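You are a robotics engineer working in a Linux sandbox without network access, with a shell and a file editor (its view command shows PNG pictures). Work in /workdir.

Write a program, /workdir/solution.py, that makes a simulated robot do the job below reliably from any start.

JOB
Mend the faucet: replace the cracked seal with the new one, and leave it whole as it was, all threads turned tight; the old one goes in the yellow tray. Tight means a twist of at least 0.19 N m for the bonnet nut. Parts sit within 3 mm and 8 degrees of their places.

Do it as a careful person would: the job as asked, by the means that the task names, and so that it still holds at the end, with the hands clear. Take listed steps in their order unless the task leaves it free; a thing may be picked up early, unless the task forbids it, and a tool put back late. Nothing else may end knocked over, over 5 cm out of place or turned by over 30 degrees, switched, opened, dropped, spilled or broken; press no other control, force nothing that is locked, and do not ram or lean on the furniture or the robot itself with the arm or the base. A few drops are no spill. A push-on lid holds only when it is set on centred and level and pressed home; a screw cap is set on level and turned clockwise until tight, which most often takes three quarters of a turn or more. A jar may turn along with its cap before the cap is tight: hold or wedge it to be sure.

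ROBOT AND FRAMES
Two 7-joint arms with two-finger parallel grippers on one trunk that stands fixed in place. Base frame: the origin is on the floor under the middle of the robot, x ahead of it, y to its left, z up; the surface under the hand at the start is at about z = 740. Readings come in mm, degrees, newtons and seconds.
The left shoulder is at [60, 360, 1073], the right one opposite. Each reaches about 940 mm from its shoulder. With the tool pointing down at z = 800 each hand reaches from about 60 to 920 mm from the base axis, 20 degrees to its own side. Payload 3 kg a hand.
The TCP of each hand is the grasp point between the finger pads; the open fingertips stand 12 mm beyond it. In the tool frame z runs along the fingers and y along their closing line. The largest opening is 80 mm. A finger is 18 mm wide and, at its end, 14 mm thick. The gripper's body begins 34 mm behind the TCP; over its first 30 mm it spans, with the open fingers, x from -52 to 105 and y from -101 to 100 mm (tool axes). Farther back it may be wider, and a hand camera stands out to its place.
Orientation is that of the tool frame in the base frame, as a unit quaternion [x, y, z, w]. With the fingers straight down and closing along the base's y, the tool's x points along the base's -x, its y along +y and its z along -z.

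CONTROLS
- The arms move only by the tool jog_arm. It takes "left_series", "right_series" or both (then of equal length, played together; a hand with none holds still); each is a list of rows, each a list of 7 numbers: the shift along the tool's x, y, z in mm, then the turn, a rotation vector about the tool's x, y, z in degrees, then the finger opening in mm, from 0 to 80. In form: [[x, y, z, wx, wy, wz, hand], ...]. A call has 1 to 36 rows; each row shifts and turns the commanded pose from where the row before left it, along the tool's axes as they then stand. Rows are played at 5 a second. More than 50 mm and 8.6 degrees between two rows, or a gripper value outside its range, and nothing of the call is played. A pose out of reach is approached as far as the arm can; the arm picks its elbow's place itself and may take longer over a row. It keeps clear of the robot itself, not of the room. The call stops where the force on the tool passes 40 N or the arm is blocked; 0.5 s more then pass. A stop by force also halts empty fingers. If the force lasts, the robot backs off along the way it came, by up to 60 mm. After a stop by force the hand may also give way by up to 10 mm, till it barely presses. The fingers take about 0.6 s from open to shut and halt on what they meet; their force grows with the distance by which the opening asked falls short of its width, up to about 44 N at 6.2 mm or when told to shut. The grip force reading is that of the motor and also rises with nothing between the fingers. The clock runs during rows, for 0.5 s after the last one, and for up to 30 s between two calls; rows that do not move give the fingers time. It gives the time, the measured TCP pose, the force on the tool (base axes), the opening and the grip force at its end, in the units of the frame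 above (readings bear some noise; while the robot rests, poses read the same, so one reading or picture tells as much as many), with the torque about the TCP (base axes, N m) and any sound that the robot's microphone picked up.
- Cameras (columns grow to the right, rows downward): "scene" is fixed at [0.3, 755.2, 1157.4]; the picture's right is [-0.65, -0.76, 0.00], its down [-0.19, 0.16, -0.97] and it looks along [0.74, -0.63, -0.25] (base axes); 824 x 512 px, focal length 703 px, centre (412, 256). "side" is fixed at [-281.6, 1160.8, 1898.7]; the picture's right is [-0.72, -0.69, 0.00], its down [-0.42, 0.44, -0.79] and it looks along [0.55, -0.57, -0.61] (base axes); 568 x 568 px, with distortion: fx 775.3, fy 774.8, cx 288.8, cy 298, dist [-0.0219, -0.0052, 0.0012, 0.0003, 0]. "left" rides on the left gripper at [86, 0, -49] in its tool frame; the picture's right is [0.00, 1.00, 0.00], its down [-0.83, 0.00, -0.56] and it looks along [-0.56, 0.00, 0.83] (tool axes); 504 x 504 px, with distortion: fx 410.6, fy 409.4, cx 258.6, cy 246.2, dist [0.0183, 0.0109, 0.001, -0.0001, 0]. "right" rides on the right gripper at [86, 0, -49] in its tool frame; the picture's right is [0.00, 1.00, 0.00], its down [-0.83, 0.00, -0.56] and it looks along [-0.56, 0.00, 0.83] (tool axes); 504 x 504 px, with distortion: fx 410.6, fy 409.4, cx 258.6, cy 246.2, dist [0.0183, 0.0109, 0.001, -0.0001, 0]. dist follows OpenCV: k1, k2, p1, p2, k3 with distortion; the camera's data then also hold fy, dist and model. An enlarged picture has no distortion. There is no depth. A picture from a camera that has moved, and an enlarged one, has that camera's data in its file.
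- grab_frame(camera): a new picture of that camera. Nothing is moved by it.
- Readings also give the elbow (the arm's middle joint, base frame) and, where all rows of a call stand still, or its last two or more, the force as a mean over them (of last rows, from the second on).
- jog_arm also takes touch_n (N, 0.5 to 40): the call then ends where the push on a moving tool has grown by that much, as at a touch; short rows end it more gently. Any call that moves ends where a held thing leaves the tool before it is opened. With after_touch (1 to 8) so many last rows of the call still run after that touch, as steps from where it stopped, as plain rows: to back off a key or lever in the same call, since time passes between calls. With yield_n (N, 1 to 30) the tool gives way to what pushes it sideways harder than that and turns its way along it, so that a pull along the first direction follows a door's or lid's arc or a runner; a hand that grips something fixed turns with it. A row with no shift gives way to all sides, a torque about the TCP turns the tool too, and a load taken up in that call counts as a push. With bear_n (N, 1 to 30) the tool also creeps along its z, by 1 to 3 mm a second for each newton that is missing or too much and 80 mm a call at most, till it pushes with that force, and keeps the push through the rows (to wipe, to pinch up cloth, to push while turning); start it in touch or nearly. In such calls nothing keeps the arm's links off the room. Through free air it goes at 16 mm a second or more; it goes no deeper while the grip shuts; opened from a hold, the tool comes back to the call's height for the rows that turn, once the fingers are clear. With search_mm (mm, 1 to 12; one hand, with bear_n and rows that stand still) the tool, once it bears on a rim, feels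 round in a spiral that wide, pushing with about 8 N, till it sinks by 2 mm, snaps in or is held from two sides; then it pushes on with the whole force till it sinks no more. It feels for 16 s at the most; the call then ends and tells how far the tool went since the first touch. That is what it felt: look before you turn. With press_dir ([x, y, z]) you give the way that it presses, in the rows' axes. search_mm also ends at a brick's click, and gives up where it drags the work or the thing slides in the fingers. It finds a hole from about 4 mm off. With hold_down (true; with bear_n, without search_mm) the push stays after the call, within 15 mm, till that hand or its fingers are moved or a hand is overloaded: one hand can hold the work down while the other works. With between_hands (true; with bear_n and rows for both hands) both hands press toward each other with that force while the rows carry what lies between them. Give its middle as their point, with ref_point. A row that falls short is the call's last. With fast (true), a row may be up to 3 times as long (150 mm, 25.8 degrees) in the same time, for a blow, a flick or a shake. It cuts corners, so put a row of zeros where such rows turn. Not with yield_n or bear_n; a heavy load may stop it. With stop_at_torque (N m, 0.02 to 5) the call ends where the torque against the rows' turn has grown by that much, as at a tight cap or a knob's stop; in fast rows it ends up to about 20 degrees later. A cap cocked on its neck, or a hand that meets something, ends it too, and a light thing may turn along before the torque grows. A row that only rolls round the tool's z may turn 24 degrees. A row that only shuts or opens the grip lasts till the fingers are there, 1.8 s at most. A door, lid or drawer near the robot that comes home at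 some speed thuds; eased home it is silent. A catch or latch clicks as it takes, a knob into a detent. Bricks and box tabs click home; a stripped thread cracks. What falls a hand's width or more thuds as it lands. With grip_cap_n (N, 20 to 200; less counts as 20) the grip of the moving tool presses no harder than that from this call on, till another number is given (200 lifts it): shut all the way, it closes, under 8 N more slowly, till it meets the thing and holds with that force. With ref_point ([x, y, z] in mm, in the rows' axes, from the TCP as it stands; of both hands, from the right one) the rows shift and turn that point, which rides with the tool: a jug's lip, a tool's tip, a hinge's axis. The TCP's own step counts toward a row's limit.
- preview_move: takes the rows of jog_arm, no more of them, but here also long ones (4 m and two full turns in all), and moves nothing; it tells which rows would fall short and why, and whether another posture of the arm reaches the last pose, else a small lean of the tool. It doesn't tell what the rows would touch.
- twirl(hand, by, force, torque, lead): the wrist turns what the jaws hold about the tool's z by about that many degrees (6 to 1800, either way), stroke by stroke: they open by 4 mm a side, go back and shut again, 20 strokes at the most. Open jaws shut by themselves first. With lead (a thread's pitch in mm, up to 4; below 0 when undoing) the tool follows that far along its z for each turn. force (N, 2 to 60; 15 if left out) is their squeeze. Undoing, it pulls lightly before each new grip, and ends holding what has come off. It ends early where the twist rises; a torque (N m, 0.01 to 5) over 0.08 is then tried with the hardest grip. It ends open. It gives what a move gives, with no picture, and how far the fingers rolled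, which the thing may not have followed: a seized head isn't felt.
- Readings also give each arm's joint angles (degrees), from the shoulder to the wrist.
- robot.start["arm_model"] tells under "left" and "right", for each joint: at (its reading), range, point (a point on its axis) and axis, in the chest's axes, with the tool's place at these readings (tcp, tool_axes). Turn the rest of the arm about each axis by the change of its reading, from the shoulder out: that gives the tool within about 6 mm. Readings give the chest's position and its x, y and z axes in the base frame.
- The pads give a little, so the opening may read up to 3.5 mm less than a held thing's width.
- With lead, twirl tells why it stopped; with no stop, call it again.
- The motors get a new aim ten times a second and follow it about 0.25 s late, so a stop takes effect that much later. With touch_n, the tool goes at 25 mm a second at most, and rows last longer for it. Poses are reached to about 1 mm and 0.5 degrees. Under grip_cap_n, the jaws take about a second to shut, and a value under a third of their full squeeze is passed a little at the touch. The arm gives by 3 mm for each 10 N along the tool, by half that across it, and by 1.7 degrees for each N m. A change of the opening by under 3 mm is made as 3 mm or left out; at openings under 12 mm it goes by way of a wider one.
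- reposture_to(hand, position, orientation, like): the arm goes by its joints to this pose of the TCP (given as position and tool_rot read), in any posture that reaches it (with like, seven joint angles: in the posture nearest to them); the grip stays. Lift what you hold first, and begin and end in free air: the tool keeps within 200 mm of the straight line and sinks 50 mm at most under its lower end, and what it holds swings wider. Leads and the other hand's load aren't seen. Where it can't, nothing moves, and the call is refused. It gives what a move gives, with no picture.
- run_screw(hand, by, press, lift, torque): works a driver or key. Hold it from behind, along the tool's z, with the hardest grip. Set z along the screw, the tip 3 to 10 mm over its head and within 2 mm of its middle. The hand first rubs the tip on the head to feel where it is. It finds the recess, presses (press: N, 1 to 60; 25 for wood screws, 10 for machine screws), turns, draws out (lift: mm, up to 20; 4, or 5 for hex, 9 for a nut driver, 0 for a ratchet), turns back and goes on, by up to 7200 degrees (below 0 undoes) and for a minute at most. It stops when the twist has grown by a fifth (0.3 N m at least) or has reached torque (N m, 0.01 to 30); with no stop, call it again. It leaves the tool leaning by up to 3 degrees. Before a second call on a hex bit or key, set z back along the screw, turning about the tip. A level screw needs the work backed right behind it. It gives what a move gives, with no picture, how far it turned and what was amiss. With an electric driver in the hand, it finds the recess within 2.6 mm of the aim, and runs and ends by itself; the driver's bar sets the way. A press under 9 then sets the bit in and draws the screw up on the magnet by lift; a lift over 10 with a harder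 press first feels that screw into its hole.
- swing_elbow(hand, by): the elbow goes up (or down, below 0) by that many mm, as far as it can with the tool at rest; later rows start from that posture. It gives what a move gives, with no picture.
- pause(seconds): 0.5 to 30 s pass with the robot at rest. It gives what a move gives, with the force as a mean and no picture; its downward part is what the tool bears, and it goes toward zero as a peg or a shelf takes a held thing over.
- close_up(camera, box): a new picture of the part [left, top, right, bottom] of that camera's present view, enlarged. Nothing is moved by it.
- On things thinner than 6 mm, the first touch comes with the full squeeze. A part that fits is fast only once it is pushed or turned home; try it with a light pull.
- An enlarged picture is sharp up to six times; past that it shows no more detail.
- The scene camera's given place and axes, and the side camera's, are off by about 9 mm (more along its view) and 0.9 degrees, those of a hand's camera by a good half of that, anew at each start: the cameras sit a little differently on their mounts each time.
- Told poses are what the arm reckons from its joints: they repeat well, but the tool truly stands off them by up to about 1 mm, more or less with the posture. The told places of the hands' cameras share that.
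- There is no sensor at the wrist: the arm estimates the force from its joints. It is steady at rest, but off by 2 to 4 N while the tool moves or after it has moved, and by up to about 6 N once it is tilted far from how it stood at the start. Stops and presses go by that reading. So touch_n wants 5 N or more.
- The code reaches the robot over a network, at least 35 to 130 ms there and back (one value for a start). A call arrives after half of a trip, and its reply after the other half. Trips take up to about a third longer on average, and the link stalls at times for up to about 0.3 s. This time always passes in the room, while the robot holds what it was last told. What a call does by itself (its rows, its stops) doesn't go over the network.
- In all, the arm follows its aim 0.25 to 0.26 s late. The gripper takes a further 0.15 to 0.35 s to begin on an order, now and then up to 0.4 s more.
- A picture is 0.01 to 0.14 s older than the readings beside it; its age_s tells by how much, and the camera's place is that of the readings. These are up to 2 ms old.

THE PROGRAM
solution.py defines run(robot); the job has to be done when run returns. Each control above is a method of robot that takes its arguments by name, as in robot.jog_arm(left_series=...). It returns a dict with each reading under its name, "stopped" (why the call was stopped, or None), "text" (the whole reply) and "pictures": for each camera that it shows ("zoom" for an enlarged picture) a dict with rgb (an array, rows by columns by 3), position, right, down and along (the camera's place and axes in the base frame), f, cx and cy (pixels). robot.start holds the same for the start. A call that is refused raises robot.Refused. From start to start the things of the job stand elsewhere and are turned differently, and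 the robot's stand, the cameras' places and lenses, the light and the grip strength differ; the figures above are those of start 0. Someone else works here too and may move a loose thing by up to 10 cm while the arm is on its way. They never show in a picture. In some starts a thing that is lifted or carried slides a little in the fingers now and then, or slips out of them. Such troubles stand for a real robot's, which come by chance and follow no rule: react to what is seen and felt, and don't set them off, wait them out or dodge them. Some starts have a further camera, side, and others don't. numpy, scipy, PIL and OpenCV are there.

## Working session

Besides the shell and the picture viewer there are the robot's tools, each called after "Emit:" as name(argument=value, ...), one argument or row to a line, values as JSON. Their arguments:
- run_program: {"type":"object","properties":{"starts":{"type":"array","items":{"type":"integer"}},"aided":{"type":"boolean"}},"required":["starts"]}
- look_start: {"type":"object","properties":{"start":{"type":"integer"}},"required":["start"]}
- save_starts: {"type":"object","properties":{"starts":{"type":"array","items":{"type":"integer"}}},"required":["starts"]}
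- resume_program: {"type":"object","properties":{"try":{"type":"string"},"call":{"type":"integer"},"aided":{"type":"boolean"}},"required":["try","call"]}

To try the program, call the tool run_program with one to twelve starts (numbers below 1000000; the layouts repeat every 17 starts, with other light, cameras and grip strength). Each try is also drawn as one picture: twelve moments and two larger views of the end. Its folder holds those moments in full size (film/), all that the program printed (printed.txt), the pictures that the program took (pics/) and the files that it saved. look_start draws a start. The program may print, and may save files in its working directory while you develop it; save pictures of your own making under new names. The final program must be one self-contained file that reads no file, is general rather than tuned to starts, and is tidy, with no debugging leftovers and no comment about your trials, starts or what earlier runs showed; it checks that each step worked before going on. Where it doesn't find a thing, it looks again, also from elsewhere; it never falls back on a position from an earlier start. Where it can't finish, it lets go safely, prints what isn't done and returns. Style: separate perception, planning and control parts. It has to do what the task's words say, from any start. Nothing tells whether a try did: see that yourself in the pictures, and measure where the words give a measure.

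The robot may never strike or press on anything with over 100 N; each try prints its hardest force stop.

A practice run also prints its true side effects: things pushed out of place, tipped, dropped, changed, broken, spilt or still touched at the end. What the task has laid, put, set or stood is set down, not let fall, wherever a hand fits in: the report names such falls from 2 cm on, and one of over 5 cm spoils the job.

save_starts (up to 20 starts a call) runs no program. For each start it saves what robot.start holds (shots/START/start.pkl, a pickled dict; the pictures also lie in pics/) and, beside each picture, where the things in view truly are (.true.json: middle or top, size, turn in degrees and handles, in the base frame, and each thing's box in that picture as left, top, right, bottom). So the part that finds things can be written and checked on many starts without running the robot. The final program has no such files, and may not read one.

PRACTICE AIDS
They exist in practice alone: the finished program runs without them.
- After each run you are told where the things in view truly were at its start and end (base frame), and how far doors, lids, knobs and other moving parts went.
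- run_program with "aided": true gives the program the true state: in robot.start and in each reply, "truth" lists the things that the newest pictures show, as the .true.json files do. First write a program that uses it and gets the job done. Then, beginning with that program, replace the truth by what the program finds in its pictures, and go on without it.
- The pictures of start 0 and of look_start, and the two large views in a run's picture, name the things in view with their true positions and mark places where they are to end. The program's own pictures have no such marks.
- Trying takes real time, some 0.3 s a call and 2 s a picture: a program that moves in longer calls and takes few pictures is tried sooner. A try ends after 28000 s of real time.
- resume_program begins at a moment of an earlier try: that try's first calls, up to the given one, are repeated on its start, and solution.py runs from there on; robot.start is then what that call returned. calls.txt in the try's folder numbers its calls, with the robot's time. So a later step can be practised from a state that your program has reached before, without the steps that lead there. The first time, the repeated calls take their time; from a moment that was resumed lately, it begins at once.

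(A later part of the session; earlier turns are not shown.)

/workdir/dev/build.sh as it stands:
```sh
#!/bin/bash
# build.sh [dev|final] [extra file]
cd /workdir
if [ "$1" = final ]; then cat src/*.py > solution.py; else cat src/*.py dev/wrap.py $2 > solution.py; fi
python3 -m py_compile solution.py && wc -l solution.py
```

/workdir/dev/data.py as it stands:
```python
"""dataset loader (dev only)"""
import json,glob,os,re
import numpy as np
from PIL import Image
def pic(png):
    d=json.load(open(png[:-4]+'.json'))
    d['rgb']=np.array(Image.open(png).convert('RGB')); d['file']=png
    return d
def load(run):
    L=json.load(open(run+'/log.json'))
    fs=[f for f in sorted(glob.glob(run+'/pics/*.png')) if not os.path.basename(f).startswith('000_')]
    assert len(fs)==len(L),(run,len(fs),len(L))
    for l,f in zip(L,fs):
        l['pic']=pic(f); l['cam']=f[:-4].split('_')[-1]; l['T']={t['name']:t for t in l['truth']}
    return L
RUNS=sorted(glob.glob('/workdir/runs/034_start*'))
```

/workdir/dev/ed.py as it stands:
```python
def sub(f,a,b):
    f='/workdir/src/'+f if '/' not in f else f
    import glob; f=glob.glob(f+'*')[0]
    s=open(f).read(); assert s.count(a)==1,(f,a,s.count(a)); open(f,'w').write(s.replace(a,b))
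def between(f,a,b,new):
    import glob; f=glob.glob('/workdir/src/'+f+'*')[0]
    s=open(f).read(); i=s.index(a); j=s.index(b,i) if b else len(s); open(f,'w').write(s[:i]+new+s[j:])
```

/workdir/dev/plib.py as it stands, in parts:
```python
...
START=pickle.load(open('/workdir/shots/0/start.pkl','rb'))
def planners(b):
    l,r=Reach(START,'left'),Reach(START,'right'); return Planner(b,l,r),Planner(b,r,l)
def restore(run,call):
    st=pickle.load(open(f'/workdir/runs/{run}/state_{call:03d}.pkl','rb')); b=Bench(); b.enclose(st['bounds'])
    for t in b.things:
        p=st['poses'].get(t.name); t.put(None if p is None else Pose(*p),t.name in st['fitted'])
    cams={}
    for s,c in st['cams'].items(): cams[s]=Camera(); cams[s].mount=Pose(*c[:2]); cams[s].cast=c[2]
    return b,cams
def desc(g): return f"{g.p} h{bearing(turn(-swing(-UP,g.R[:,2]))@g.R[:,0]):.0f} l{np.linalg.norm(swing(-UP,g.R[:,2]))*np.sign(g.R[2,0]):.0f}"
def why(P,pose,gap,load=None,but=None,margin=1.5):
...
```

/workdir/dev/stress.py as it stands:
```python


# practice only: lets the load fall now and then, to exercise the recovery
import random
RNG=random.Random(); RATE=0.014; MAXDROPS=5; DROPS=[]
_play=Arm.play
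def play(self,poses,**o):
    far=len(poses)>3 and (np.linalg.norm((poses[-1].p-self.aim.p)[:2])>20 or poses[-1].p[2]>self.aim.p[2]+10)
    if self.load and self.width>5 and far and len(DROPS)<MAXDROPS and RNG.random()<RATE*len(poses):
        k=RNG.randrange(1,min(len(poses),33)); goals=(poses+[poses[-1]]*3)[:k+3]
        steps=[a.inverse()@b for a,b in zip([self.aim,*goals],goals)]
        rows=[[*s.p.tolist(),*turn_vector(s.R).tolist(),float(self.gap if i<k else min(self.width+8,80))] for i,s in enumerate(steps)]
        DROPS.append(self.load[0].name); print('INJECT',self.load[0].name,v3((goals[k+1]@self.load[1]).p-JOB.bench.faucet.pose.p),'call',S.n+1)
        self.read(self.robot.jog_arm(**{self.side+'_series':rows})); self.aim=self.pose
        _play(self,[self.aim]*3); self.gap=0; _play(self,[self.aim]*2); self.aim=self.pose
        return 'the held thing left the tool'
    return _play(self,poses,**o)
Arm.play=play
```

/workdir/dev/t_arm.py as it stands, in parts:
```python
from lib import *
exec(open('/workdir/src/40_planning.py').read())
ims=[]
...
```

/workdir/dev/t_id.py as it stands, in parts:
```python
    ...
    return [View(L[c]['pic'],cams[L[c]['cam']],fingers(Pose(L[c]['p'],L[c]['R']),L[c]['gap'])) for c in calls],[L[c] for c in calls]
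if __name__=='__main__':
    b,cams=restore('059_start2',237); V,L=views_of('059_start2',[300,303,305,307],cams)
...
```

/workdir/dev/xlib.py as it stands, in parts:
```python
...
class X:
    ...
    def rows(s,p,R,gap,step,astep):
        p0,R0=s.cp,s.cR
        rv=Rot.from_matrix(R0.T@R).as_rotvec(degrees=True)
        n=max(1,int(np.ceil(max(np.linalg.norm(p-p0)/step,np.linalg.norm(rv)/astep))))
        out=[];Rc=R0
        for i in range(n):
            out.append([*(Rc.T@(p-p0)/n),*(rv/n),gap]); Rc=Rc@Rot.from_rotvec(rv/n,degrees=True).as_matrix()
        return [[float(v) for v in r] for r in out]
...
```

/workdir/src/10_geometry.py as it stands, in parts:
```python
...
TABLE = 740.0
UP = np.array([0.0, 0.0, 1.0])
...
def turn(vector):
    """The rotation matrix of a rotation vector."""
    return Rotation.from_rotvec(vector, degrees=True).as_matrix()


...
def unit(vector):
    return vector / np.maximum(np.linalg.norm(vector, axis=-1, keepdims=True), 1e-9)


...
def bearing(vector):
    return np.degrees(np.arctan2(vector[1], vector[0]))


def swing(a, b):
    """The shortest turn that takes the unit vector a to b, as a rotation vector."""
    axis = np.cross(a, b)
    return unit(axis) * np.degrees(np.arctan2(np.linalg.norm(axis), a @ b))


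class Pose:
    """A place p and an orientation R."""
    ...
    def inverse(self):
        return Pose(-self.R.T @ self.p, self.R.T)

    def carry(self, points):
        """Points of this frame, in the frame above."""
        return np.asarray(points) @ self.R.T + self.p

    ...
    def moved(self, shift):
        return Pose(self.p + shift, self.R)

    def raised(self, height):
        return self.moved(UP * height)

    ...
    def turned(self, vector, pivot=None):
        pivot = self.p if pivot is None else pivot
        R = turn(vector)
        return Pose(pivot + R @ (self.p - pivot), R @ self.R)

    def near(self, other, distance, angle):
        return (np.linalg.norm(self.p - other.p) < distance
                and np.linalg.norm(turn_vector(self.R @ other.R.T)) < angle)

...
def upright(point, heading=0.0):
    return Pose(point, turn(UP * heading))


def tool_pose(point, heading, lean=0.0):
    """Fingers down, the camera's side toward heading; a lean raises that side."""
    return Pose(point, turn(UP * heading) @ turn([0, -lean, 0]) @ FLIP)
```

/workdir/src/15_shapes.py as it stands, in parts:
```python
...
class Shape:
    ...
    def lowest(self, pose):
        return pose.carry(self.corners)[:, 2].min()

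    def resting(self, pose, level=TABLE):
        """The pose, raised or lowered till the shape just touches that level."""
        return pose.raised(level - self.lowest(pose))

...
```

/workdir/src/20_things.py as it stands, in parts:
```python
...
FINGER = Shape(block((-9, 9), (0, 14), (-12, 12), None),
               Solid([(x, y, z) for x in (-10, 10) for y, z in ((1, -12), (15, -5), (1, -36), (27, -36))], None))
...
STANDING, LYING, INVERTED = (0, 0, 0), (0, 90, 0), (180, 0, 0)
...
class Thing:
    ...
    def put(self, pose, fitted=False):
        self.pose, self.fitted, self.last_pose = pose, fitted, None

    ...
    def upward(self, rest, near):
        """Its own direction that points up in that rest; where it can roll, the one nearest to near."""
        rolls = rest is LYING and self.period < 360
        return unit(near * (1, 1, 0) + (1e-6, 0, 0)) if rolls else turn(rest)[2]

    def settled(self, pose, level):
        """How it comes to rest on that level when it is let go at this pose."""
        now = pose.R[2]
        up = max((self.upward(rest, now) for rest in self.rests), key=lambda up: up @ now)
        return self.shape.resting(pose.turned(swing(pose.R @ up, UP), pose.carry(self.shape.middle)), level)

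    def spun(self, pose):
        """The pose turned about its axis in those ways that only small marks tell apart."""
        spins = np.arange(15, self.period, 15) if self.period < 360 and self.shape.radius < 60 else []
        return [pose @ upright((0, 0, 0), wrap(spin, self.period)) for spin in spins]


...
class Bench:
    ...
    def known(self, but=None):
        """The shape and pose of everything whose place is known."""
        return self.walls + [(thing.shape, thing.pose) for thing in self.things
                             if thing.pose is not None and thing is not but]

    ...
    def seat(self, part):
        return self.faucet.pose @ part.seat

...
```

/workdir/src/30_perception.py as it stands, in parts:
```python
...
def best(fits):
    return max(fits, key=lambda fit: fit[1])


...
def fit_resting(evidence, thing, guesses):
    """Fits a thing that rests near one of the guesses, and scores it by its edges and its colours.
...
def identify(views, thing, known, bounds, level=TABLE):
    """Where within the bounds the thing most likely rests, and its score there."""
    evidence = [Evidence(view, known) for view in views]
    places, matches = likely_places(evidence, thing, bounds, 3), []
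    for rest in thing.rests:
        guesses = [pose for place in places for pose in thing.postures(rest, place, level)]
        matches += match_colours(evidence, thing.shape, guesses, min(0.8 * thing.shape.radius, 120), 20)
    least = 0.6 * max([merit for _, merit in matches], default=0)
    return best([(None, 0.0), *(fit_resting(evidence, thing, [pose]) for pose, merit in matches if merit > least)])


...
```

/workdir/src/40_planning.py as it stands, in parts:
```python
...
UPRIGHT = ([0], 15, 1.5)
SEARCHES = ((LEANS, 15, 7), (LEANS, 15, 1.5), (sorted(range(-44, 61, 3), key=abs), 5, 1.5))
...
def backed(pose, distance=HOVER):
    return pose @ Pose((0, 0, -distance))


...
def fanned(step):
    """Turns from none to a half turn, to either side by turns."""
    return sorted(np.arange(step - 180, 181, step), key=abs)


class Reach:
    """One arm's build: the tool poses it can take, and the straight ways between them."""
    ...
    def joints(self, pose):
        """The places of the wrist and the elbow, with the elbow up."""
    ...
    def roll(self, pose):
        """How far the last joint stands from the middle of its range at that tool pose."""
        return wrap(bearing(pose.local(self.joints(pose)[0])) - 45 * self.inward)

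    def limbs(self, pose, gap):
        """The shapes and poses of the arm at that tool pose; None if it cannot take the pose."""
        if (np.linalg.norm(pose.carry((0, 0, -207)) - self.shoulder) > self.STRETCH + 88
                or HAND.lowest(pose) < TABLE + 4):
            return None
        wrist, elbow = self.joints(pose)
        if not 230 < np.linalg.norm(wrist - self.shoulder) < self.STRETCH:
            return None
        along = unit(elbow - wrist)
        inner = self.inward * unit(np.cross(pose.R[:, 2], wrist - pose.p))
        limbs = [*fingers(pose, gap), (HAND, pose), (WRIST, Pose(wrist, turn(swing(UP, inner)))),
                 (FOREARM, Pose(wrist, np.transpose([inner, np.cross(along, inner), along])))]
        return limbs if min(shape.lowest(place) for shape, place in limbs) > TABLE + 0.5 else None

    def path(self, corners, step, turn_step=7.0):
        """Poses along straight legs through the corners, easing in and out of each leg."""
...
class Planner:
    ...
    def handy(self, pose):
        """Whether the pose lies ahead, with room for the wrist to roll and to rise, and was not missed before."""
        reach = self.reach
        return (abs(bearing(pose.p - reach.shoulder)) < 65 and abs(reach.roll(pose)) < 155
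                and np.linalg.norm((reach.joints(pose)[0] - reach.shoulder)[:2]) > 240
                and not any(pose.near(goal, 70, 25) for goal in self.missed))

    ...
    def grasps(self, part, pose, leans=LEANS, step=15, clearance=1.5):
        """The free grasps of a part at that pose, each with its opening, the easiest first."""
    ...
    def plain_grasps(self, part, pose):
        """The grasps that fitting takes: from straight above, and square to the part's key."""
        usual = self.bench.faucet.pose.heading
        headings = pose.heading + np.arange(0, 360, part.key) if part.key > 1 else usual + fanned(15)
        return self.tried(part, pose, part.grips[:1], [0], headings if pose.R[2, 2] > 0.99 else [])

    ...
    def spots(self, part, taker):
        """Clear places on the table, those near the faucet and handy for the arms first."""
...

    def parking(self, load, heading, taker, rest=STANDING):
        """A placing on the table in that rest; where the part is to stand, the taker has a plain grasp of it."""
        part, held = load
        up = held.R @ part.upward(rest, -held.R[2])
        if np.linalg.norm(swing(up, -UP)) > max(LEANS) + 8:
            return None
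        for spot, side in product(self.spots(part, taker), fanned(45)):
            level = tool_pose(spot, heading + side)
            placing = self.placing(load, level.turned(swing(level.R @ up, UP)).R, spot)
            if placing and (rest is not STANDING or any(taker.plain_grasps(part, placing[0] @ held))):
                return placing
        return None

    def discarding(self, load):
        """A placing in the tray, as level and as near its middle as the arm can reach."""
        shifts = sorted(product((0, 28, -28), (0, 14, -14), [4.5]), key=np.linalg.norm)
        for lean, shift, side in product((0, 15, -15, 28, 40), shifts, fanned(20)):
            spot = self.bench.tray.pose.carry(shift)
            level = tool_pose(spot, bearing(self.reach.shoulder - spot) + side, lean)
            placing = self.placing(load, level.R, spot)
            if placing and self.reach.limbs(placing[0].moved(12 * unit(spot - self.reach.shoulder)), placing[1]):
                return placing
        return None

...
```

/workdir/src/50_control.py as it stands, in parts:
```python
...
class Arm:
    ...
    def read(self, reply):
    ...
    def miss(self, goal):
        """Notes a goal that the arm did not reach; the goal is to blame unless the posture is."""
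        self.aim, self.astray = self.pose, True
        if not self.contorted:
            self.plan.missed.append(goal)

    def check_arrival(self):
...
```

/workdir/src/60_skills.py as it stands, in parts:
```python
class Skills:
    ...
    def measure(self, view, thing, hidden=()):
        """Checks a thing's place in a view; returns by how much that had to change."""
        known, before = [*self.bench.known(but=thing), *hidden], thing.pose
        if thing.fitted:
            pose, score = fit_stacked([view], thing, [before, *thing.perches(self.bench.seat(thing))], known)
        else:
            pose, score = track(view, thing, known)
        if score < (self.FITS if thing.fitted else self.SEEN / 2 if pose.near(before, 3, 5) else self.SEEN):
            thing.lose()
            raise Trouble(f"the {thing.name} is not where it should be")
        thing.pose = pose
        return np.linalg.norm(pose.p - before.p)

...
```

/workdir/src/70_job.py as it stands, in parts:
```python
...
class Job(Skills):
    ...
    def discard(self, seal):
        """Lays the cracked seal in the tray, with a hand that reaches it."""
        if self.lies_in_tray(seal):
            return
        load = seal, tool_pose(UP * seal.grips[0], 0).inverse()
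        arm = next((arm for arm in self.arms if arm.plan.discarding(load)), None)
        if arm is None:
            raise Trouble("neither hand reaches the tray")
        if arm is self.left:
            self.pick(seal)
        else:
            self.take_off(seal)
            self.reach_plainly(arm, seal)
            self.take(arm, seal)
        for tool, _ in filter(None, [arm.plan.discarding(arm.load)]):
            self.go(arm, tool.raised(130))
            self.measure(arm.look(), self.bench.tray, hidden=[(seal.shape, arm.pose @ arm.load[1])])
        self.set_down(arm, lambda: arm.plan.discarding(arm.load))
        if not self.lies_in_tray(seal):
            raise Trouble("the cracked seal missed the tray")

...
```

```bash
cd /workdir && p(){ grep -v '^\s*$' runs/$1/printed.txt | cut -c1-110; }; p 060_start16 | awk '/INJECT new seal .27/{f=1} f' | head -7; p 060_start16 | grep -B12 'offers no steady' | head -13;  p 060_start16 | grep -B3 -A3 'handle is not where'; echo; p 060_start4 | awk '/INJECT cartridge .-7/{f=1} f' | grep -vE ' held |w3[34]\.[0-9]$' | head -36; ls runs/060_start7 runs/060_start16| grep state | tr '\n' ' '
```

```text
INJECT new seal (27.1 68.9 156.3) call 259
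Trying again: the part slipped out of the fingers
  269 stk new seal s0.00 (669.1 70.8 859.3) h90 t11.3 off(0.6 1.9 3.3)
  271 id new seal s0.00 none
  275 id new seal s0.00 none
  279 id new seal s0.23 (712.9 189.4 740.0) h-97 t0.0 3s
  283 id new seal s0.36 (711.9 189.9 740.0) h-93 t0.0 10s
  160 id new seal s0.71 (863.5 53.5 740.2) h-126 t0.0 E(1.5 0.5 0.8) 10s
  162 trk new seal s0.82 (863.6 53.2 740.0) h-126 t0.0 E(1.6 0.2 0.6)
  164 trk new seal s0.83 (863.7 53.0 739.8) h-126 t0.1 E(1.7 -0.0 0.4)
  166 feel l (-11.0 10.9 31.9)>(0.3 0.1 0.5) h135 l26 w56.0
  168 feel l (0.2 0.1 -15.8)>(0.6 -0.3 -0.0) h135 l26 w33.0
  169 held new seal s0.89 (864.2 52.8 756.1) h-126 t0.1 E(1.2 -0.2 0.7) mv(0.3 0.3 0.7)
INJECT new seal (192.6 -17.1 95.3) call 170
Trying again: the part slipped out of the fingers
  179 id new seal s0.62 (864.0 53.1 740.0) h-125 t0.0 E(1.0 0.1 0.6) 5s
  183 id new seal s0.72 (864.0 53.0 740.2) h54 t0.0 E(1.0 -0.0 0.8) 10s
  185 trk new seal s0.83 (863.9 52.4 740.0) h-126 t0.0 E(0.9 -0.6 0.6)
  187 trk new seal s0.85 (864.2 52.3 739.8) h-126 t0.1 E(1.2 -0.7 0.4)
Trying again: the new seal offers no steady grasp
  40 held handle s0.85 (510.1 69.8 765.4) h90 t0.2 E(0.1 -0.2 -0.6) mv(0.0 -0.0 0.4)
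  42 feel l (-0.7 -0.1 14.7)>(0.1 0.1 4.1) h90 l4 w39.5 touch
  46 trk handle s-0.01 (509.7 70.5 740.2) h90 t0.1 E(-9.2 1.6 1.1)
Trying again: the handle is not where it should be
  48 id handle s0.57 (519.6 69.7 739.9) h90 t0.1 E(0.7 0.8 0.9) 3s
  52 id handle s0.67 (519.7 69.6 739.7) h90 t0.1 E(0.6 0.6 0.8) 7s
STEP take_off sleeve c52 t120 cpu49

INJECT cartridge (-7.9 8.6 141.6) call 218
Trying again: the part slipped out of the fingers
  228 stk cartridge s0.00 (669.5 19.7 858.4) h49 t3.0 off(0.3 0.1 -6.6)
  228 stk cartridge s0.00 (669.5 19.5 857.2) h65 t4.2 off(0.1 0.2 -7.8)
  230 id cartridge s0.15 (581.5 203.3 753.3) h98 t83.4 E(-16.7 19.2 -0.7) tilt90
  230 id cartridge s0.43 (559.6 220.0 757.0) h-170 t89.2 E(-0.4 -0.2 -0.5)
  234 id cartridge s0.29 (559.3 220.9 758.6) h10 t91.3 E(-0.6 0.7 -0.2) 4s
  234 id cartridge s0.47 (559.3 220.7 758.4) h8 t90.7 E(-0.6 0.4 -0.0) 3s
  236 trk cartridge s0.21 (559.4 220.7 758.7) h6 t90.8 E(-0.9 0.4 0.2)
Trying again: the cartridge is not where it should be
  238 id cartridge s0.33 (560.7 220.0 756.0) h6 t89.5 E(0.7 -0.3 -1.7)
  238 id cartridge s0.54 (560.4 219.9 756.5) h5 t89.2 E(0.4 -0.3 -1.0)
  242 id cartridge s0.29 (558.8 221.5 759.7) h12 t92.3 E(-1.0 1.3 0.3) tilt90 4s
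  242 id cartridge s0.45 (558.8 221.1 759.4) h9 t91.2 E(-1.1 0.9 0.7) 3s
  244 trk cartridge s0.17 (559.8 220.6 758.9) h5 t91.0 E(-0.5 0.3 0.3)
Trying again: the cartridge is not where it should be
  246 id cartridge s0.33 (560.8 219.9 755.7) h5 t89.2 E(0.6 -0.4 -1.8)
  246 id cartridge s0.54 (560.5 219.9 756.3) h5 t89.1 E(0.4 -0.4 -1.1)
  250 id cartridge s0.31 (559.2 221.1 759.1) h12 t92.4 E(-0.6 0.9 -0.3) tilt90 4s
  250 id cartridge s0.48 (559.2 220.8 758.9) h10 t91.4 E(-0.7 0.6 0.1) 3s
  252 trk cartridge s0.22 (560.2 220.7 759.5) h5 t91.0 E(-0.3 0.4 0.9)
Trying again: the cartridge is not where it should be
  256 id cartridge s0.33 (560.5 219.9 755.7) h5 t89.1 E(0.6 -0.4 -1.7)
  256 id cartridge s0.57 (560.3 219.8 756.0) h5 t88.9 E(0.4 -0.5 -1.3)
  260 id cartridge s0.31 (559.3 221.4 759.3) h13 t92.5 E(-0.5 1.2 -0.2) tilt90 4s
  260 id cartridge s0.46 (559.4 220.8 758.9) h9 t91.0 E(-0.3 0.6 0.3) 5s
  262 trk cartridge s0.22 (559.8 220.5 759.0) h5 t90.9 E(-0.6 0.2 0.5)
  264 trk cartridge s0.25 (559.9 220.8 759.3) h5 t91.0 E(-0.5 0.5 0.7)
  266 feel l (0.0 0.2 35.1)>(-0.1 -0.2 1.5) h0 l0 w80.0
  267 feel l (-0.1 -0.2 11.5)>(0.0 -0.6 11.6) h0 l0 w80.0 touch
  270 feel l (0.2 -117.8 3.0)>(0.8 -2.2 3.0) h0 l0 w80.0
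  273 trk cartridge s0.44 (559.2 337.2 758.8) h6 t90.2 E(-0.8 -0.1 1.7)
  275 trk cartridge s0.54 (559.1 337.5 758.2) h6 t91.2 E(-0.7 0.2 0.5)
  277 trk cartridge s0.54 (559.2 337.4 758.0) h6 t91.3 E(-0.6 0.2 0.2)
  279 feel l (0.3 -0.4 34.9)>(-0.0 -0.3 -0.2) h97 l0 w57.0
  286 feel l (0.4 0.1 15.7)>(0.0 0.2 5.7) h97 l1 w33.6 touch
state_028.pkl state_052.pkl state_068.pkl state_086.pkl state_101.pkl state_137.pkl state_028.pkl state_046.pkl state_062.pkl state_081.pkl state_096.pkl 
```

```bash
cd /workdir/dev && cat > t_bend.py <<'EOF'
from plib import *
L,R=Reach(START,'left'),Reach(START,'right'); rows=[]
for d in sorted(glob.glob('/workdir/runs/0[56]*')):
    if not os.path.exists(d+'/arm.json'): continue
    last=None
    for e in json.load(open(d+'/arm.json')):
        for s,r in(('left',L),('right',R)):
            pose=Pose(e[s+'_position'],Rotation.from_quat(e[s+'_tool_rot']).as_matrix())
            if pose.p[2]>1240: continue
            w,el=r.joints(pose); fl=pose.carry((0,0,-207)); f=unit(fl-el); side=unit(np.cross(UP,fl-r.shoulder)); n=np.cross(side,f); z=pose.R[:,2]
            J=e[s+'_joint angles']; rows.append((np.degrees(np.arctan2(z@n,z@f)),np.degrees(np.arcsin(z@side)),J[5],J[4],np.degrees(np.arccos(-z[2]))))
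r=np.array(rows)
for lo in range(-40,50,10):
    for lat in((0,12),(12,30),(30,70)):
        m=(r[:,0]>=lo)&(r[:,0]<lo+10)&(abs(r[:,1])>=lat[0])&(abs(r[:,1])<lat[1])
        if m.any(): print(lo,lat,m.sum(),'j6',np.percentile(r[m,2],(0,50,100)),'j5',np.percentile(abs(r[m,3]),(50,100)),'upright',(r[m,4]<5).sum())
EOF
python3 t_bend.py
```

```text
-40 (0, 12) 6 j6 [34.3 37.5 38. ] j5 [164.1 164.2] upright 0
-40 (12, 30) 13 j6 [26.5 36.7 51.8] j5 [158. 164.] upright 0
-30 (12, 30) 1 j6 [34.9 34.9 34.9] j5 [152.9 152.9] upright 0
-20 (30, 70) 4 j6 [-20.5 -20.4 -19.8] j5 [10.3 11.7] upright 0
-10 (12, 30) 41 j6 [-33.1 -32.3 -30.1] j5 [25.4 27.6] upright 0
-10 (30, 70) 6 j6 [-26.6 -25.9 -17.5] j5 [ 3.4 13.2] upright 0
0 (12, 30) 15 j6 [-32.5 -22.1 -16.1] j5 [49.2 62.3] upright 0
0 (30, 70) 8 j6 [-32.9 -30.6 -19.6] j5 [118.6 123.3] upright 0
10 (12, 30) 9 j6 [-13.5  -2.3  -0.2] j5 [66.9 73.1] upright 0
20 (0, 12) 127 j6 [ 0.1  4.8 17.2] j5 [17.6 73.4] upright 117
20 (12, 30) 49 j6 [-32.7  12.2  33.8] j5 [ 52.6 164.9] upright 0
20 (30, 70) 4 j6 [4.7 4.8 6. ] j5 [17.6 17.7] upright 0
30 (0, 12) 295 j6 [ 6.8 13.9 30.2] j5 [15.  67.7] upright 283
30 (12, 30) 59 j6 [-32.9  15.5  32.9] j5 [ 53.  164.9] upright 0
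30 (30, 70) 3 j6 [ 8.  13.7 34.8] j5 [18.1 57.4] upright 0
40 (0, 12) 1014 j6 [18.2 26.6 74.9] j5 [18.1 87.8] upright 975
40 (12, 30) 25 j6 [26.  34.8 39.1] j5 [45.6 55.4] upright 0
40 (30, 70) 8 j6 [35.1 38.5 45.5] j5 [56.2 57.1] upright 0/workdir/dev/t_bend.py:11: RuntimeWarning: invalid value encountered in arccos
  J=e[s+'_joint angles']; rows.append((np.degrees(np.arctan2(z@n,z@f)),np.degrees(np.arcsin(z@side)),J[5],J[4],np.degrees(np.arccos(-z[2]))))
```

```bash
cd /workdir/dev && python3 - <<'EOF'
from ed import *
sub('50_control','''        """Notes a goal that the arm did not reach; the goal is to blame unless the posture is."""
        self.aim, self.astray = self.pose, True
        if not self.contorted:
            self.plan.missed.append(goal)
''','''        self.aim, self.astray = self.pose, True
        self.plan.missed.append(goal)
''')
sub('40_planning','''    def limbs(self, pose, gap):''','''    def bend(self, pose):
        """How far the wrist is bent down, in the plane of the arm, at that tool pose."""
        forward = unit(pose.carry((0, 0, -207)) - self.joints(pose)[1])
        down = np.cross(unit(np.cross(UP, forward)), forward)
        return bearing(pose.R[:, 2] @ np.transpose([forward, down]))

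    def limbs(self, pose, gap):''')
sub('40_planning','''        """Whether the pose lies ahead, with room for the wrist to roll and to rise, and was not missed before."""''','''        """Whether the pose lies ahead, leaves the wrist room to roll, bend and rise, and was not missed before."""''')
sub('40_planning','abs(reach.roll(pose)) < 155','abs(reach.roll(pose)) < 155 and reach.bend(pose) > 18')
sub('60_skills','''        if score < (self.FITS if thing.fitted else self.SEEN / 2 if pose.near(before, 3, 5) else self.SEEN):
''','''        shift = np.linalg.norm(pose.carry(thing.shape.middle) - thing.middle)
        if score < (self.FITS if thing.fitted else self.SEEN / 2 if shift < 3 else self.SEEN):
''')
sub('60_skills','''        return np.linalg.norm(pose.p - before.p)''','''        return shift''')
sub('60_skills','''        known, before = [*self.bench.known(but=thing), *hidden], thing.pose
''','''        known = [*self.bench.known(but=thing), *hidden]
''')
sub('60_skills','[before, *thing.perches','[thing.pose, *thing.perches')
sub('30_perception','''    return best([(None, 0.0), *(fit_resting(evidence, thing, [pose]) for pose, merit in matches if merit > least)])''',
'''    return best([(None, 0.0), *(fit_resting(evidence, thing, thing.both_ways(pose))
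                                for pose, merit in matches if merit > least)])''')
sub('20_things','''    def spun(self, pose):''','''    def both_ways(self, pose):
        """The pose and, where it lies on its side, that with its ends swapped."""
        return [pose, pose.turned(UP * 180, pose.carry(self.shape.middle))][:1 + (abs(pose.R[2, 2]) < 0.5)]

    def spun(self, pose):''')
EOF
cat > t_why.py <<'EOF'
from plib import *
def lying(part,mid,h):
    p=Pose(R=turn(LYING)).turned(UP*h); return part.shape.resting(p.moved(np.array([*mid,0])-p.carry(part.shape.middle)))
def table(P,part,leans,heads,height=None):
    for l in leans:
        o=[]
        for h in heads:
            g=tool_pose(part.pose.carry(UP*(height or part.grips[0])),h,l); g=g.raised(max(TABLE+1.4-FINGER.lowest(g),0))
            w=next((w for w in (why(P,backed(g,k),part.width+11,but=part) for k in (0,20,45)) if w!='ok'),'ok'); o.append(w)
        print('%4d'%l,' '.join(o))
if __name__=='__main__':
    b,_=restore('060_start7',96); L,R=planners(b); s=b.old_seal; s.put(upright((882,-54,740),72))
    print({t.name:t.pose.p for t in b.things if t.pose})
    H=range(-180,180,15); print('    ',' '.join('%2d'%((h//10)%36) for h in H))
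    table(R,s,(20,26,32,38,45,52,-20,-26,-32),H)
    print(sorted(glob.glob('/workdir/runs/060_start4/state*')))
EOF
python3 t_why.py; grep STEP ../runs/060_start4/printed.txt | tail -7
```

```text
{'faucet': array([670. , -29.3, 740. ]), 'tray': array([ 911.4, -171.4,  739.8]), 'leaflet': array([889. , 258.8, 740.4]), 'cracked seal': array([882., -54., 740.]), 'new seal': array([ 711.7, -216.8,  740.3]), 'cartridge': array([419.8, 140.2, 739.8]), 'nut': array([ 510.1, -159.3,  740.2]), 'sleeve': array([540.5, 199.9, 739.8]), 'handle': array([509.2, -15.8, 739.4])}
     18 19 21 22 24 25 27 28 30 31 33 34  0  1  3  4  6  7  9 10 12 13 15 16
  20 .  .  .  .  .  .  .  .  .  .  .  .  .  .  .  .  .  .  .  .  .  .  .  . 
  26 .  .  .  .  .  .  .  .  .  .  .  .  .  .  .  .  .  .  .  .  .  .  .  . 
  32 .  .  .  .  .  .  .  .  .  .  .  .  .  .  .  .  .  .  .  .  .  .  .  . 
  38 .  .  .  .  .  .  .  .  .  .  .  .  hL fT fT ,  .  .  .  .  .  .  .  . 
  45 .  .  .  .  .  .  .  .  .  .  .  .  hL fT ,  ,  .  .  .  .  .  .  .  . 
  52 .  .  .  .  .  .  .  .  .  .  .  hF .  .  ,  ,  .  .  .  .  .  .  .  . 
 -20 .  .  .  .  .  .  .  .  .  .  .  .  .  .  .  .  .  .  .  .  .  .  .  . 
 -26 .  .  .  .  .  .  .  .  .  .  .  .  .  .  .  .  .  .  .  .  .  .  .  . 
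 -32 .  .  .  .  .  .  .  .  .  .  .  .  .  .  .  .  .  .  .  .  .  .  .  . 
['/workdir/runs/060_start4/state_030.pkl', '/workdir/runs/060_start4/state_064.pkl', '/workdir/runs/060_start4/state_080.pkl', '/workdir/runs/060_start4/state_099.pkl', '/workdir/runs/060_start4/state_130.pkl', '/workdir/runs/060_start4/state_161.pkl', '/workdir/runs/060_start4/state_188.pkl', '/workdir/runs/060_start4/state_387.pkl', '/workdir/runs/060_start4/state_417.pkl', '/workdir/runs/060_start4/state_438.pkl', '/workdir/runs/060_start4/state_460.pkl', '/workdir/runs/060_start4/state_479.pkl']
STEP put_on new seal c161 t467 cpu81
STEP put_on cartridge c188 t504 cpu86
STEP put_on ring c387 t925 cpu190
STEP put_on nut c417 t976 cpu199
STEP put_on sleeve c438 t1127 cpu202
STEP put_on handle c460 t1168 cpu205
STEP discard cracked seal c479 t1198 cpu208
```

```bash
cd /workdir/dev && python3 - <<'EOF'
from ed import *
between('40_planning','    def parking(','    def discarding','''    def can_go_on(self, part, pose, rest):
        """Whether there is the grasp that a part in that rest needs next: one to fit it, or one to stand it up."""
        if rest is STANDING:
            return any(self.plain_grasps(part, pose))
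        return abs(pose.R[2, 2]) > 0.5 or any(grasp.R[:, 2] @ pose.R[:, 2] < -0.55
                                              for grasp, _ in self.grasps(part, pose, (45, -45, 35, -38), clearance=7))

    def parking(self, load, heading, taker, rest=STANDING):
        """A placing on the table in that rest, from which the taker can go on."""
        part, held = load
        up = held.R @ part.upward(rest, -held.R[2])
        if up[2] > 0.1 or up[0] < -0.75:
            return None
        for spot, side in product(self.spots(part, taker), fanned(45)):
            level = tool_pose(spot, heading + side)
            placing = self.placing(load, level.turned(swing(level.R @ up, UP)).R, spot)
            if placing and taker.can_go_on(part, placing[0] @ held, rest):
                return placing
        return None

''')
sub('70_job','tool.raised(130)','tool.raised(75)')
EOF
cat > t_shift.py <<'EOF'
from t_why import *
def decide(L,R,part,taker,searches,rests):
    for search,rest,(n,P) in product(searches,rests,(('L',L),('R',R))):
        for g,gap in P.grasps(part,part.pose,*search):
            pl=P.parking((part,g.inverse()@part.pose),g.heading,taker,rest)
            if pl: return n,g,pl[0],pl[0]@g.inverse()@part.pose,rest,search[2]
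def ready(L,R,part,v=True):
    t=time.time(); out=[]
    for i in range(5):
        if any(L.plain_grasps(part,part.pose)): out.append('ready'); break
        d=decide(L,R,part,L,(UPRIGHT,),(STANDING,)) or decide(L,R,part,L,SEARCHES,part.rests)
        if not d: out.append('STUCK'); break
        out.append(f"{d[0]} {desc(d[1])} > {desc(d[2])} c{d[5]}" if v else d[0]+str(part.rests.index(d[4]) if not isinstance(d[4],np.ndarray) else 'e')); part.put(part.settled(d[3],740))
    return out,round(time.time()-t,1)
if __name__=='__main__':
    b,_=restore('060_start4',188); L,R=planners(b); print({t.name:t.pose.p[:2] for t in b.things if t.pose})
    c=b.cartridge
    for h in (-170,-84,6,96):
        c.put(lying(c,(560,220),h)); print(h,ready(L,R,c))
    c.put(lying(c,(560,220),96)); H=(96,-84); table(L,c,(0,20,-20),H)
    b,_=restore('060_start11',int(sorted(glob.glob('/workdir/runs/060_start11/state*'))[-4][-7:-4])); L,R=planners(b)
    for h in (5,95,185,275):
        b.nut.put(lying(b.nut,(587,305),h)); print(h,ready(L,R,b.nut))
EOF
python3 t_shift.py
```

```text
{'faucet': array([669.6,  19.4]), 'tray': array([ 704.1, -177.1]), 'leaflet': array([757.5, 361.4]), 'cracked seal': array([ 679.4, -136.5]), 'new seal': array([669.3,  19.4]), 'cartridge': array([414.9, 294. ]), 'nut': array([504.6, -64.6]), 'sleeve': array([416.2,  84.7]), 'handle': array([534.4, 169.5])}
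-170 (['L [574.3 222.5 757.4] h-170 l0 > [423.3 306.9 757.4] h-125 l-0 c7', 'L [413.  292.1 757.4] h55 l52 > [415. 295. 778.] h55 l-38 c7', 'ready'], 1.0)
-84 (['STUCK'], 1.3)
6 (['L [563.5 220.4 757.4] h6 l0 > [418.5 295.4 757.4] h6 l-0 c1.5', 'L [418.5 295.4 757.4] h6 l-20 > [415. 295. 778.] h51 l70 c7', 'ready'], 1.0)
96 (['STUCK'], 1.3)
   0 fH , 
  20 fH fH
 -20 fH , 
5 (['L [613.4 307.3 763.2] h-175 l0 > [587.  325.3 763.2] h-130 l0 c7', 'L [587.  325.3 763.2] h50 l0 > [570. 305. 799.] h-85 l90 c1.5', 'ready'], 1.0)
95 (['L [584.7 331.4 763.2] h95 l0 > [570. 305. 799.] h-130 l90 c1.5', 'ready'], 0.1)
185 (['L [560.6 302.7 763.2] h-175 l0 > [570. 305. 799.] h-130 l90 c1.5', 'ready'], 0.1)
275 (['L [589.3 278.6 763.2] h-85 l0 > [570. 305. 799.] h-85 l90 c1.5', 'ready'], 0.0)
```

```bash
cd /workdir && python3 - <<'EOF'
s=open('dev/stress.py').read()
s=s.replace("""        k=RNG.randrange(1,min(len(poses),33)); goals=(poses+[poses[-1]]*3)[:k+3]
""","""        k=RNG.randrange(1,min(len(poses),33)); goals=(poses+[poses[-1]]*3)[:k+3]
        o_=(goals[k+1]@self.load[1]).p-JOB.bench.faucet.pose.p
        if o_[2]<40 or np.linalg.norm(o_[:2])<8 and o_[2]<self.load[0].seat.p[2]+18 or DROPS.count(self.load[0].name)>1: return _play(self,poses,**o)
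""").replace('RATE=0.014','RATE=0.025').replace('MAXDROPS=5','MAXDROPS=4')
open('dev/stress.py','w').write(s)
EOF
dev/build.sh dev dev/stress.py
```

```text
1818 solution.py
```

Emit:
run_program(
  starts=[3,4,9,11,13,14,15,8],
  aided=true,
)

```text
start 3: the program ran to its end; ended at 904 s after 302 calls; force stops 0; side effects: none; picture: runs/061_start3/film.png
truly, at the start (base frame, mm): new seal middle [623.0, -60.0, 744.0], turned -166.0 degrees; faucet handle middle [670.0, 107.0, 936.0], turned -90.0 degrees; trim sleeve middle [670.0, 70.0, 879.0], turned -90.0 degrees; scrap top [808.0, -88.0, 744.0], turned -152.0 degrees
truly, at the end (base frame, mm): new seal middle [670.0, 70.0, 860.0], turned 90.0 degrees; faucet handle middle [671.0, 107.0, 936.0], turned -90.0 degrees; trim sleeve middle [670.0, 70.0, 879.0], turned -62.0 degrees; cracked seal middle [785.0, -99.0, 748.0], turned -174.0 degrees; scrap top [805.0, -86.0, 744.0], turned -153.0 degrees

start 4: the program ran to its end; ended at 1588 s after 559 calls; force stops 0; side effects: none; picture: runs/061_start4/film.png
truly, at the start (base frame, mm): new seal middle [553.0, 72.0, 744.0], turned 117.0 degrees; faucet handle middle [670.0, 57.0, 936.0], turned -90.0 degrees; trim sleeve middle [670.0, 20.0, 879.0], turned -90.0 degrees; scrap top [704.0, -174.0, 744.0], turned -71.0 degrees; faucet leaflet middle [756.0, 363.0, 873.0], turned -92.0 degrees; yellow tray middle [704.0, -174.0, 752.0], turned -71.0 degrees
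truly, at the end (base frame, mm): new seal middle [671.0, 20.0, 860.0], turned 90.0 degrees; faucet handle middle [670.0, 56.0, 936.0], turned -90.0 degrees; trim sleeve middle [670.0, 20.0, 879.0], turned -90.0 degrees; cracked seal middle [695.0, -149.0, 748.0], turned -38.0 degrees; scrap top [703.0, -173.0, 744.0], turned -70.0 degrees

start 9: the program ran to its end; ended at 1476 s after 740 calls; force stops 1, the hardest at 43 N; side effects: none; picture: runs/061_start9/film.png
truly, at the start (base frame, mm): new seal middle [645.0, -254.0, 744.0], turned 26.0 degrees; faucet handle middle [670.0, 57.0, 936.0], turned -90.0 degrees; trim sleeve middle [670.0, 20.0, 879.0], turned -90.0 degrees; scrap top [866.0, -87.0, 744.0], turned 8.0 degrees; faucet leaflet middle [807.0, 397.0, 873.0], turned -99.0 degrees
truly, at the end (base frame, mm): new seal middle [645.0, -254.0, 744.0], turned 26.0 degrees; faucet cartridge middle [462.0, -167.0, 757.0], turned 146.0 degrees; pressure ring middle [473.0, -147.0, 757.0], turned 167.0 degrees; faucet handle middle [511.0, 70.0, 757.0], turned -90.0 degrees; bonnet nut middle [482.0, -136.0, 763.0], turned 134.0 degrees; trim sleeve middle [541.0, 250.0, 780.0], turned -90.0 degrees; cracked seal middle [670.0, 20.0, 860.0], turned -90.0 degrees; scrap top [866.0, -87.0, 744.0], turned 8.0 degrees

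start 11: the program ran to its end; ended at 759 s after 256 calls; force stops 3, the hardest at 45 N; side effects: mx worn was dropped, not set down; picture: runs/061_start11/film.png
truly, at the start (base frame, mm): new seal middle [501.0, -31.0, 744.0], turned 57.0 degrees; faucet handle middle [720.0, 157.0, 936.0], turned -90.0 degrees; trim sleeve middle [720.0, 120.0, 879.0], turned -90.0 degrees; scrap top [837.0, -91.0, 744.0], turned -16.0 degrees
truly, at the end (base frame, mm):

start 13: the program ran to its end; ended at 731 s after 301 calls; force stops 0; side effects: mx lever was dropped, not set down; mx cartridge was dropped, not set down; mx bonnet was dropped, not set down; picture: runs/061_start13/film.png
truly, at the start (base frame, mm): new seal middle [725.0, -50.0, 744.0], turned -106.0 degrees; faucet handle middle [670.0, 107.0, 936.0], turned -90.0 degrees; trim sleeve middle [670.0, 70.0, 879.0], turned -90.0 degrees; scrap top [885.0, -57.0, 744.0], turned -74.0 degrees; faucet leaflet middle [769.0, 422.0, 873.0], turned -77.0 degrees
truly, at the end (base frame, mm): new seal middle [725.0, -50.0, 744.0], turned -106.0 degrees; faucet cartridge middle [444.0, 283.0, 758.0], turned -164.0 degrees; pressure ring middle [564.0, -130.0, 744.0], turned -132.0 degrees; faucet handle middle [470.0, 161.0, 757.0], turned -101.0 degrees; bonnet nut middle [567.0, 239.0, 773.0], turned 81.0 degrees; trim sleeve middle [511.0, -8.0, 780.0], turned -89.0 degrees; cracked seal middle [600.0, -129.0, 744.0], turned -81.0 degrees; scrap top [885.0, -57.0, 744.0], turned -74.0 degrees

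start 14: the program ran to its end; ended at 764 s after 290 calls; force stops 0; side effects: none; picture: runs/061_start14/film.png
truly, at the start (base frame, mm): new seal middle [570.0, -54.0, 744.0], turned 43.0 degrees; faucet handle middle [670.0, 157.0, 936.0], turned -90.0 degrees; trim sleeve middle [670.0, 120.0, 879.0], turned -90.0 degrees; scrap top [773.0, -78.0, 744.0], turned 49.0 degrees; faucet leaflet middle [810.0, 527.0, 873.0], turned -81.0 degrees
truly, at the end (base frame, mm): new seal middle [670.0, 120.0, 860.0], turned 89.0 degrees; faucet cartridge middle [403.0, 272.0, 774.0], turned 136.0 degrees; pressure ring middle [403.0, 273.0, 775.0], turned -177.0 degrees; faucet handle middle [510.0, 165.0, 757.0], turned -90.0 degrees; bonnet nut middle [420.0, 15.0, 773.0], turned -132.0 degrees; trim sleeve middle [541.0, 345.0, 780.0], turned -90.0 degrees; cracked seal middle [765.0, -68.0, 748.0], turned 169.0 degrees; scrap top [772.0, -78.0, 744.0], turned 49.0 degrees

start 15: the program ran to its end; ended at 1737 s after 820 calls; force stops 0; side effects: mx dome on the floor; picture: runs/061_start15/film.png
truly, at the start (base frame, mm): new seal middle [583.0, 227.0, 744.0], turned -148.0 degrees; faucet handle middle [670.0, 157.0, 936.0], turned -90.0 degrees; trim sleeve middle [670.0, 120.0, 879.0], turned -90.0 degrees; scrap top [849.0, -57.0, 744.0], turned -87.0 degrees
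truly, at the end (base frame, mm): new seal middle [583.0, 227.0, 744.0], turned -148.0 degrees; faucet cartridge middle [670.0, 120.0, 899.0], turned -90.0 degrees; faucet handle middle [581.0, 129.0, 757.0], turned -89.0 degrees; bonnet nut middle [670.0, 120.0, 876.0], turned -90.0 degrees; trim sleeve middle [843.0, 595.0, 28.0], turned 121.0 degrees; scrap top [849.0, -57.0, 744.0], turned -87.0 degrees

start 8: the program ran to its end; ended at 1023 s after 376 calls; force stops 0; side effects: none; picture: runs/061_start8/film.png
truly, at the start (base frame, mm): new seal middle [690.0, -61.0, 744.0], turned -75.0 degrees; faucet handle middle [720.0, 107.0, 936.0], turned -90.0 degrees; trim sleeve middle [720.0, 70.0, 879.0], turned -90.0 degrees; scrap top [810.0, -141.0, 744.0], turned -76.0 degrees
truly, at the end (base frame, mm): new seal middle [720.0, 70.0, 860.0], turned -89.0 degrees; faucet handle middle [720.0, 106.0, 936.0], turned -91.0 degrees; trim sleeve middle [720.0, 70.0, 879.0], turned -92.0 degrees; cracked seal middle [808.0, -138.0, 748.0], turned 16.0 degrees; scrap top [810.0, -141.0, 744.0], turned -76.0 degrees
```

```bash
cd /workdir; ls; ls dev src; wc -l src/*; cat dev/sum.sh; cat dev/build.sh
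```

```text
__pycache__
dev
pics
runs
shots
solution.py
src
start0
v
vw.py
dev:
build.sh
data.py
dims.json
dims.py
ed.py
hk.sh
hooktest.py
joint.py
last.sh
lib.py
mk.sh
mounts.pkl
mounts36.pkl
ortho.py
plib.py
pr.sh
resume.sh
spy.py
stats_task.py
stress.py
sum.sh
t_arm.py
t_bend.py
t_cal.py
t_cal2.py
t_cls.py
t_col.py
t_col2.py
t_cov.py
t_drag.py
t_elbow.py
t_grid.py
t_id.py
t_l.py
t_leaf.py
t_leaf2.py
t_leaf3.py
t_leaf4.py
t_p.py
t_p2.py
t_p3.py
t_p4.py
t_p5.py
t_p6.py
t_p7.py
t_p8.py
t_p9.py
t_s.py
t_search.py
t_shift.py
t_tray.py
t_tray2.py
t_why.py
vw.py
wrap.py
x.sh
x_drag.py
x_drag2.py
x_hose.py
x_search.py
x_tip.py
x_wiggle.py
xlib.py

src:
10_geometry.py
15_shapes.py
20_things.py
30_perception.py
40_planning.py
50_control.py
60_skills.py
70_job.py
  100 src/10_geometry.py
  105 src/15_shapes.py
  221 src/20_things.py
  341 src/30_perception.py
  300 src/40_planning.py
  128 src/50_control.py
  269 src/60_skills.py
  249 src/70_job.py
 1713 total
#!/bin/bash
# short summary of the last n tries
cd /workdir; for d in $(ls -d runs/* | tail -${1:-1}); do echo "== $d"; grep -E 'INJECT|Trying|Stopped|mended|END|STOPPED|heard|Error|File' $d/printed.txt | grep -vE 'heard: (pop|snap|thud)|part slipped' | cut -c1-${W:-150} | uniq -c | head -${H:-25}; done
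#!/bin/bash
# build.sh [dev|final] [extra file]
cd /workdir
if [ "$1" = final ]; then cat src/*.py > solution.py; else cat src/*.py dev/wrap.py $2 > solution.py; fi
python3 -m py_compile solution.py && wc -l solution.py
```

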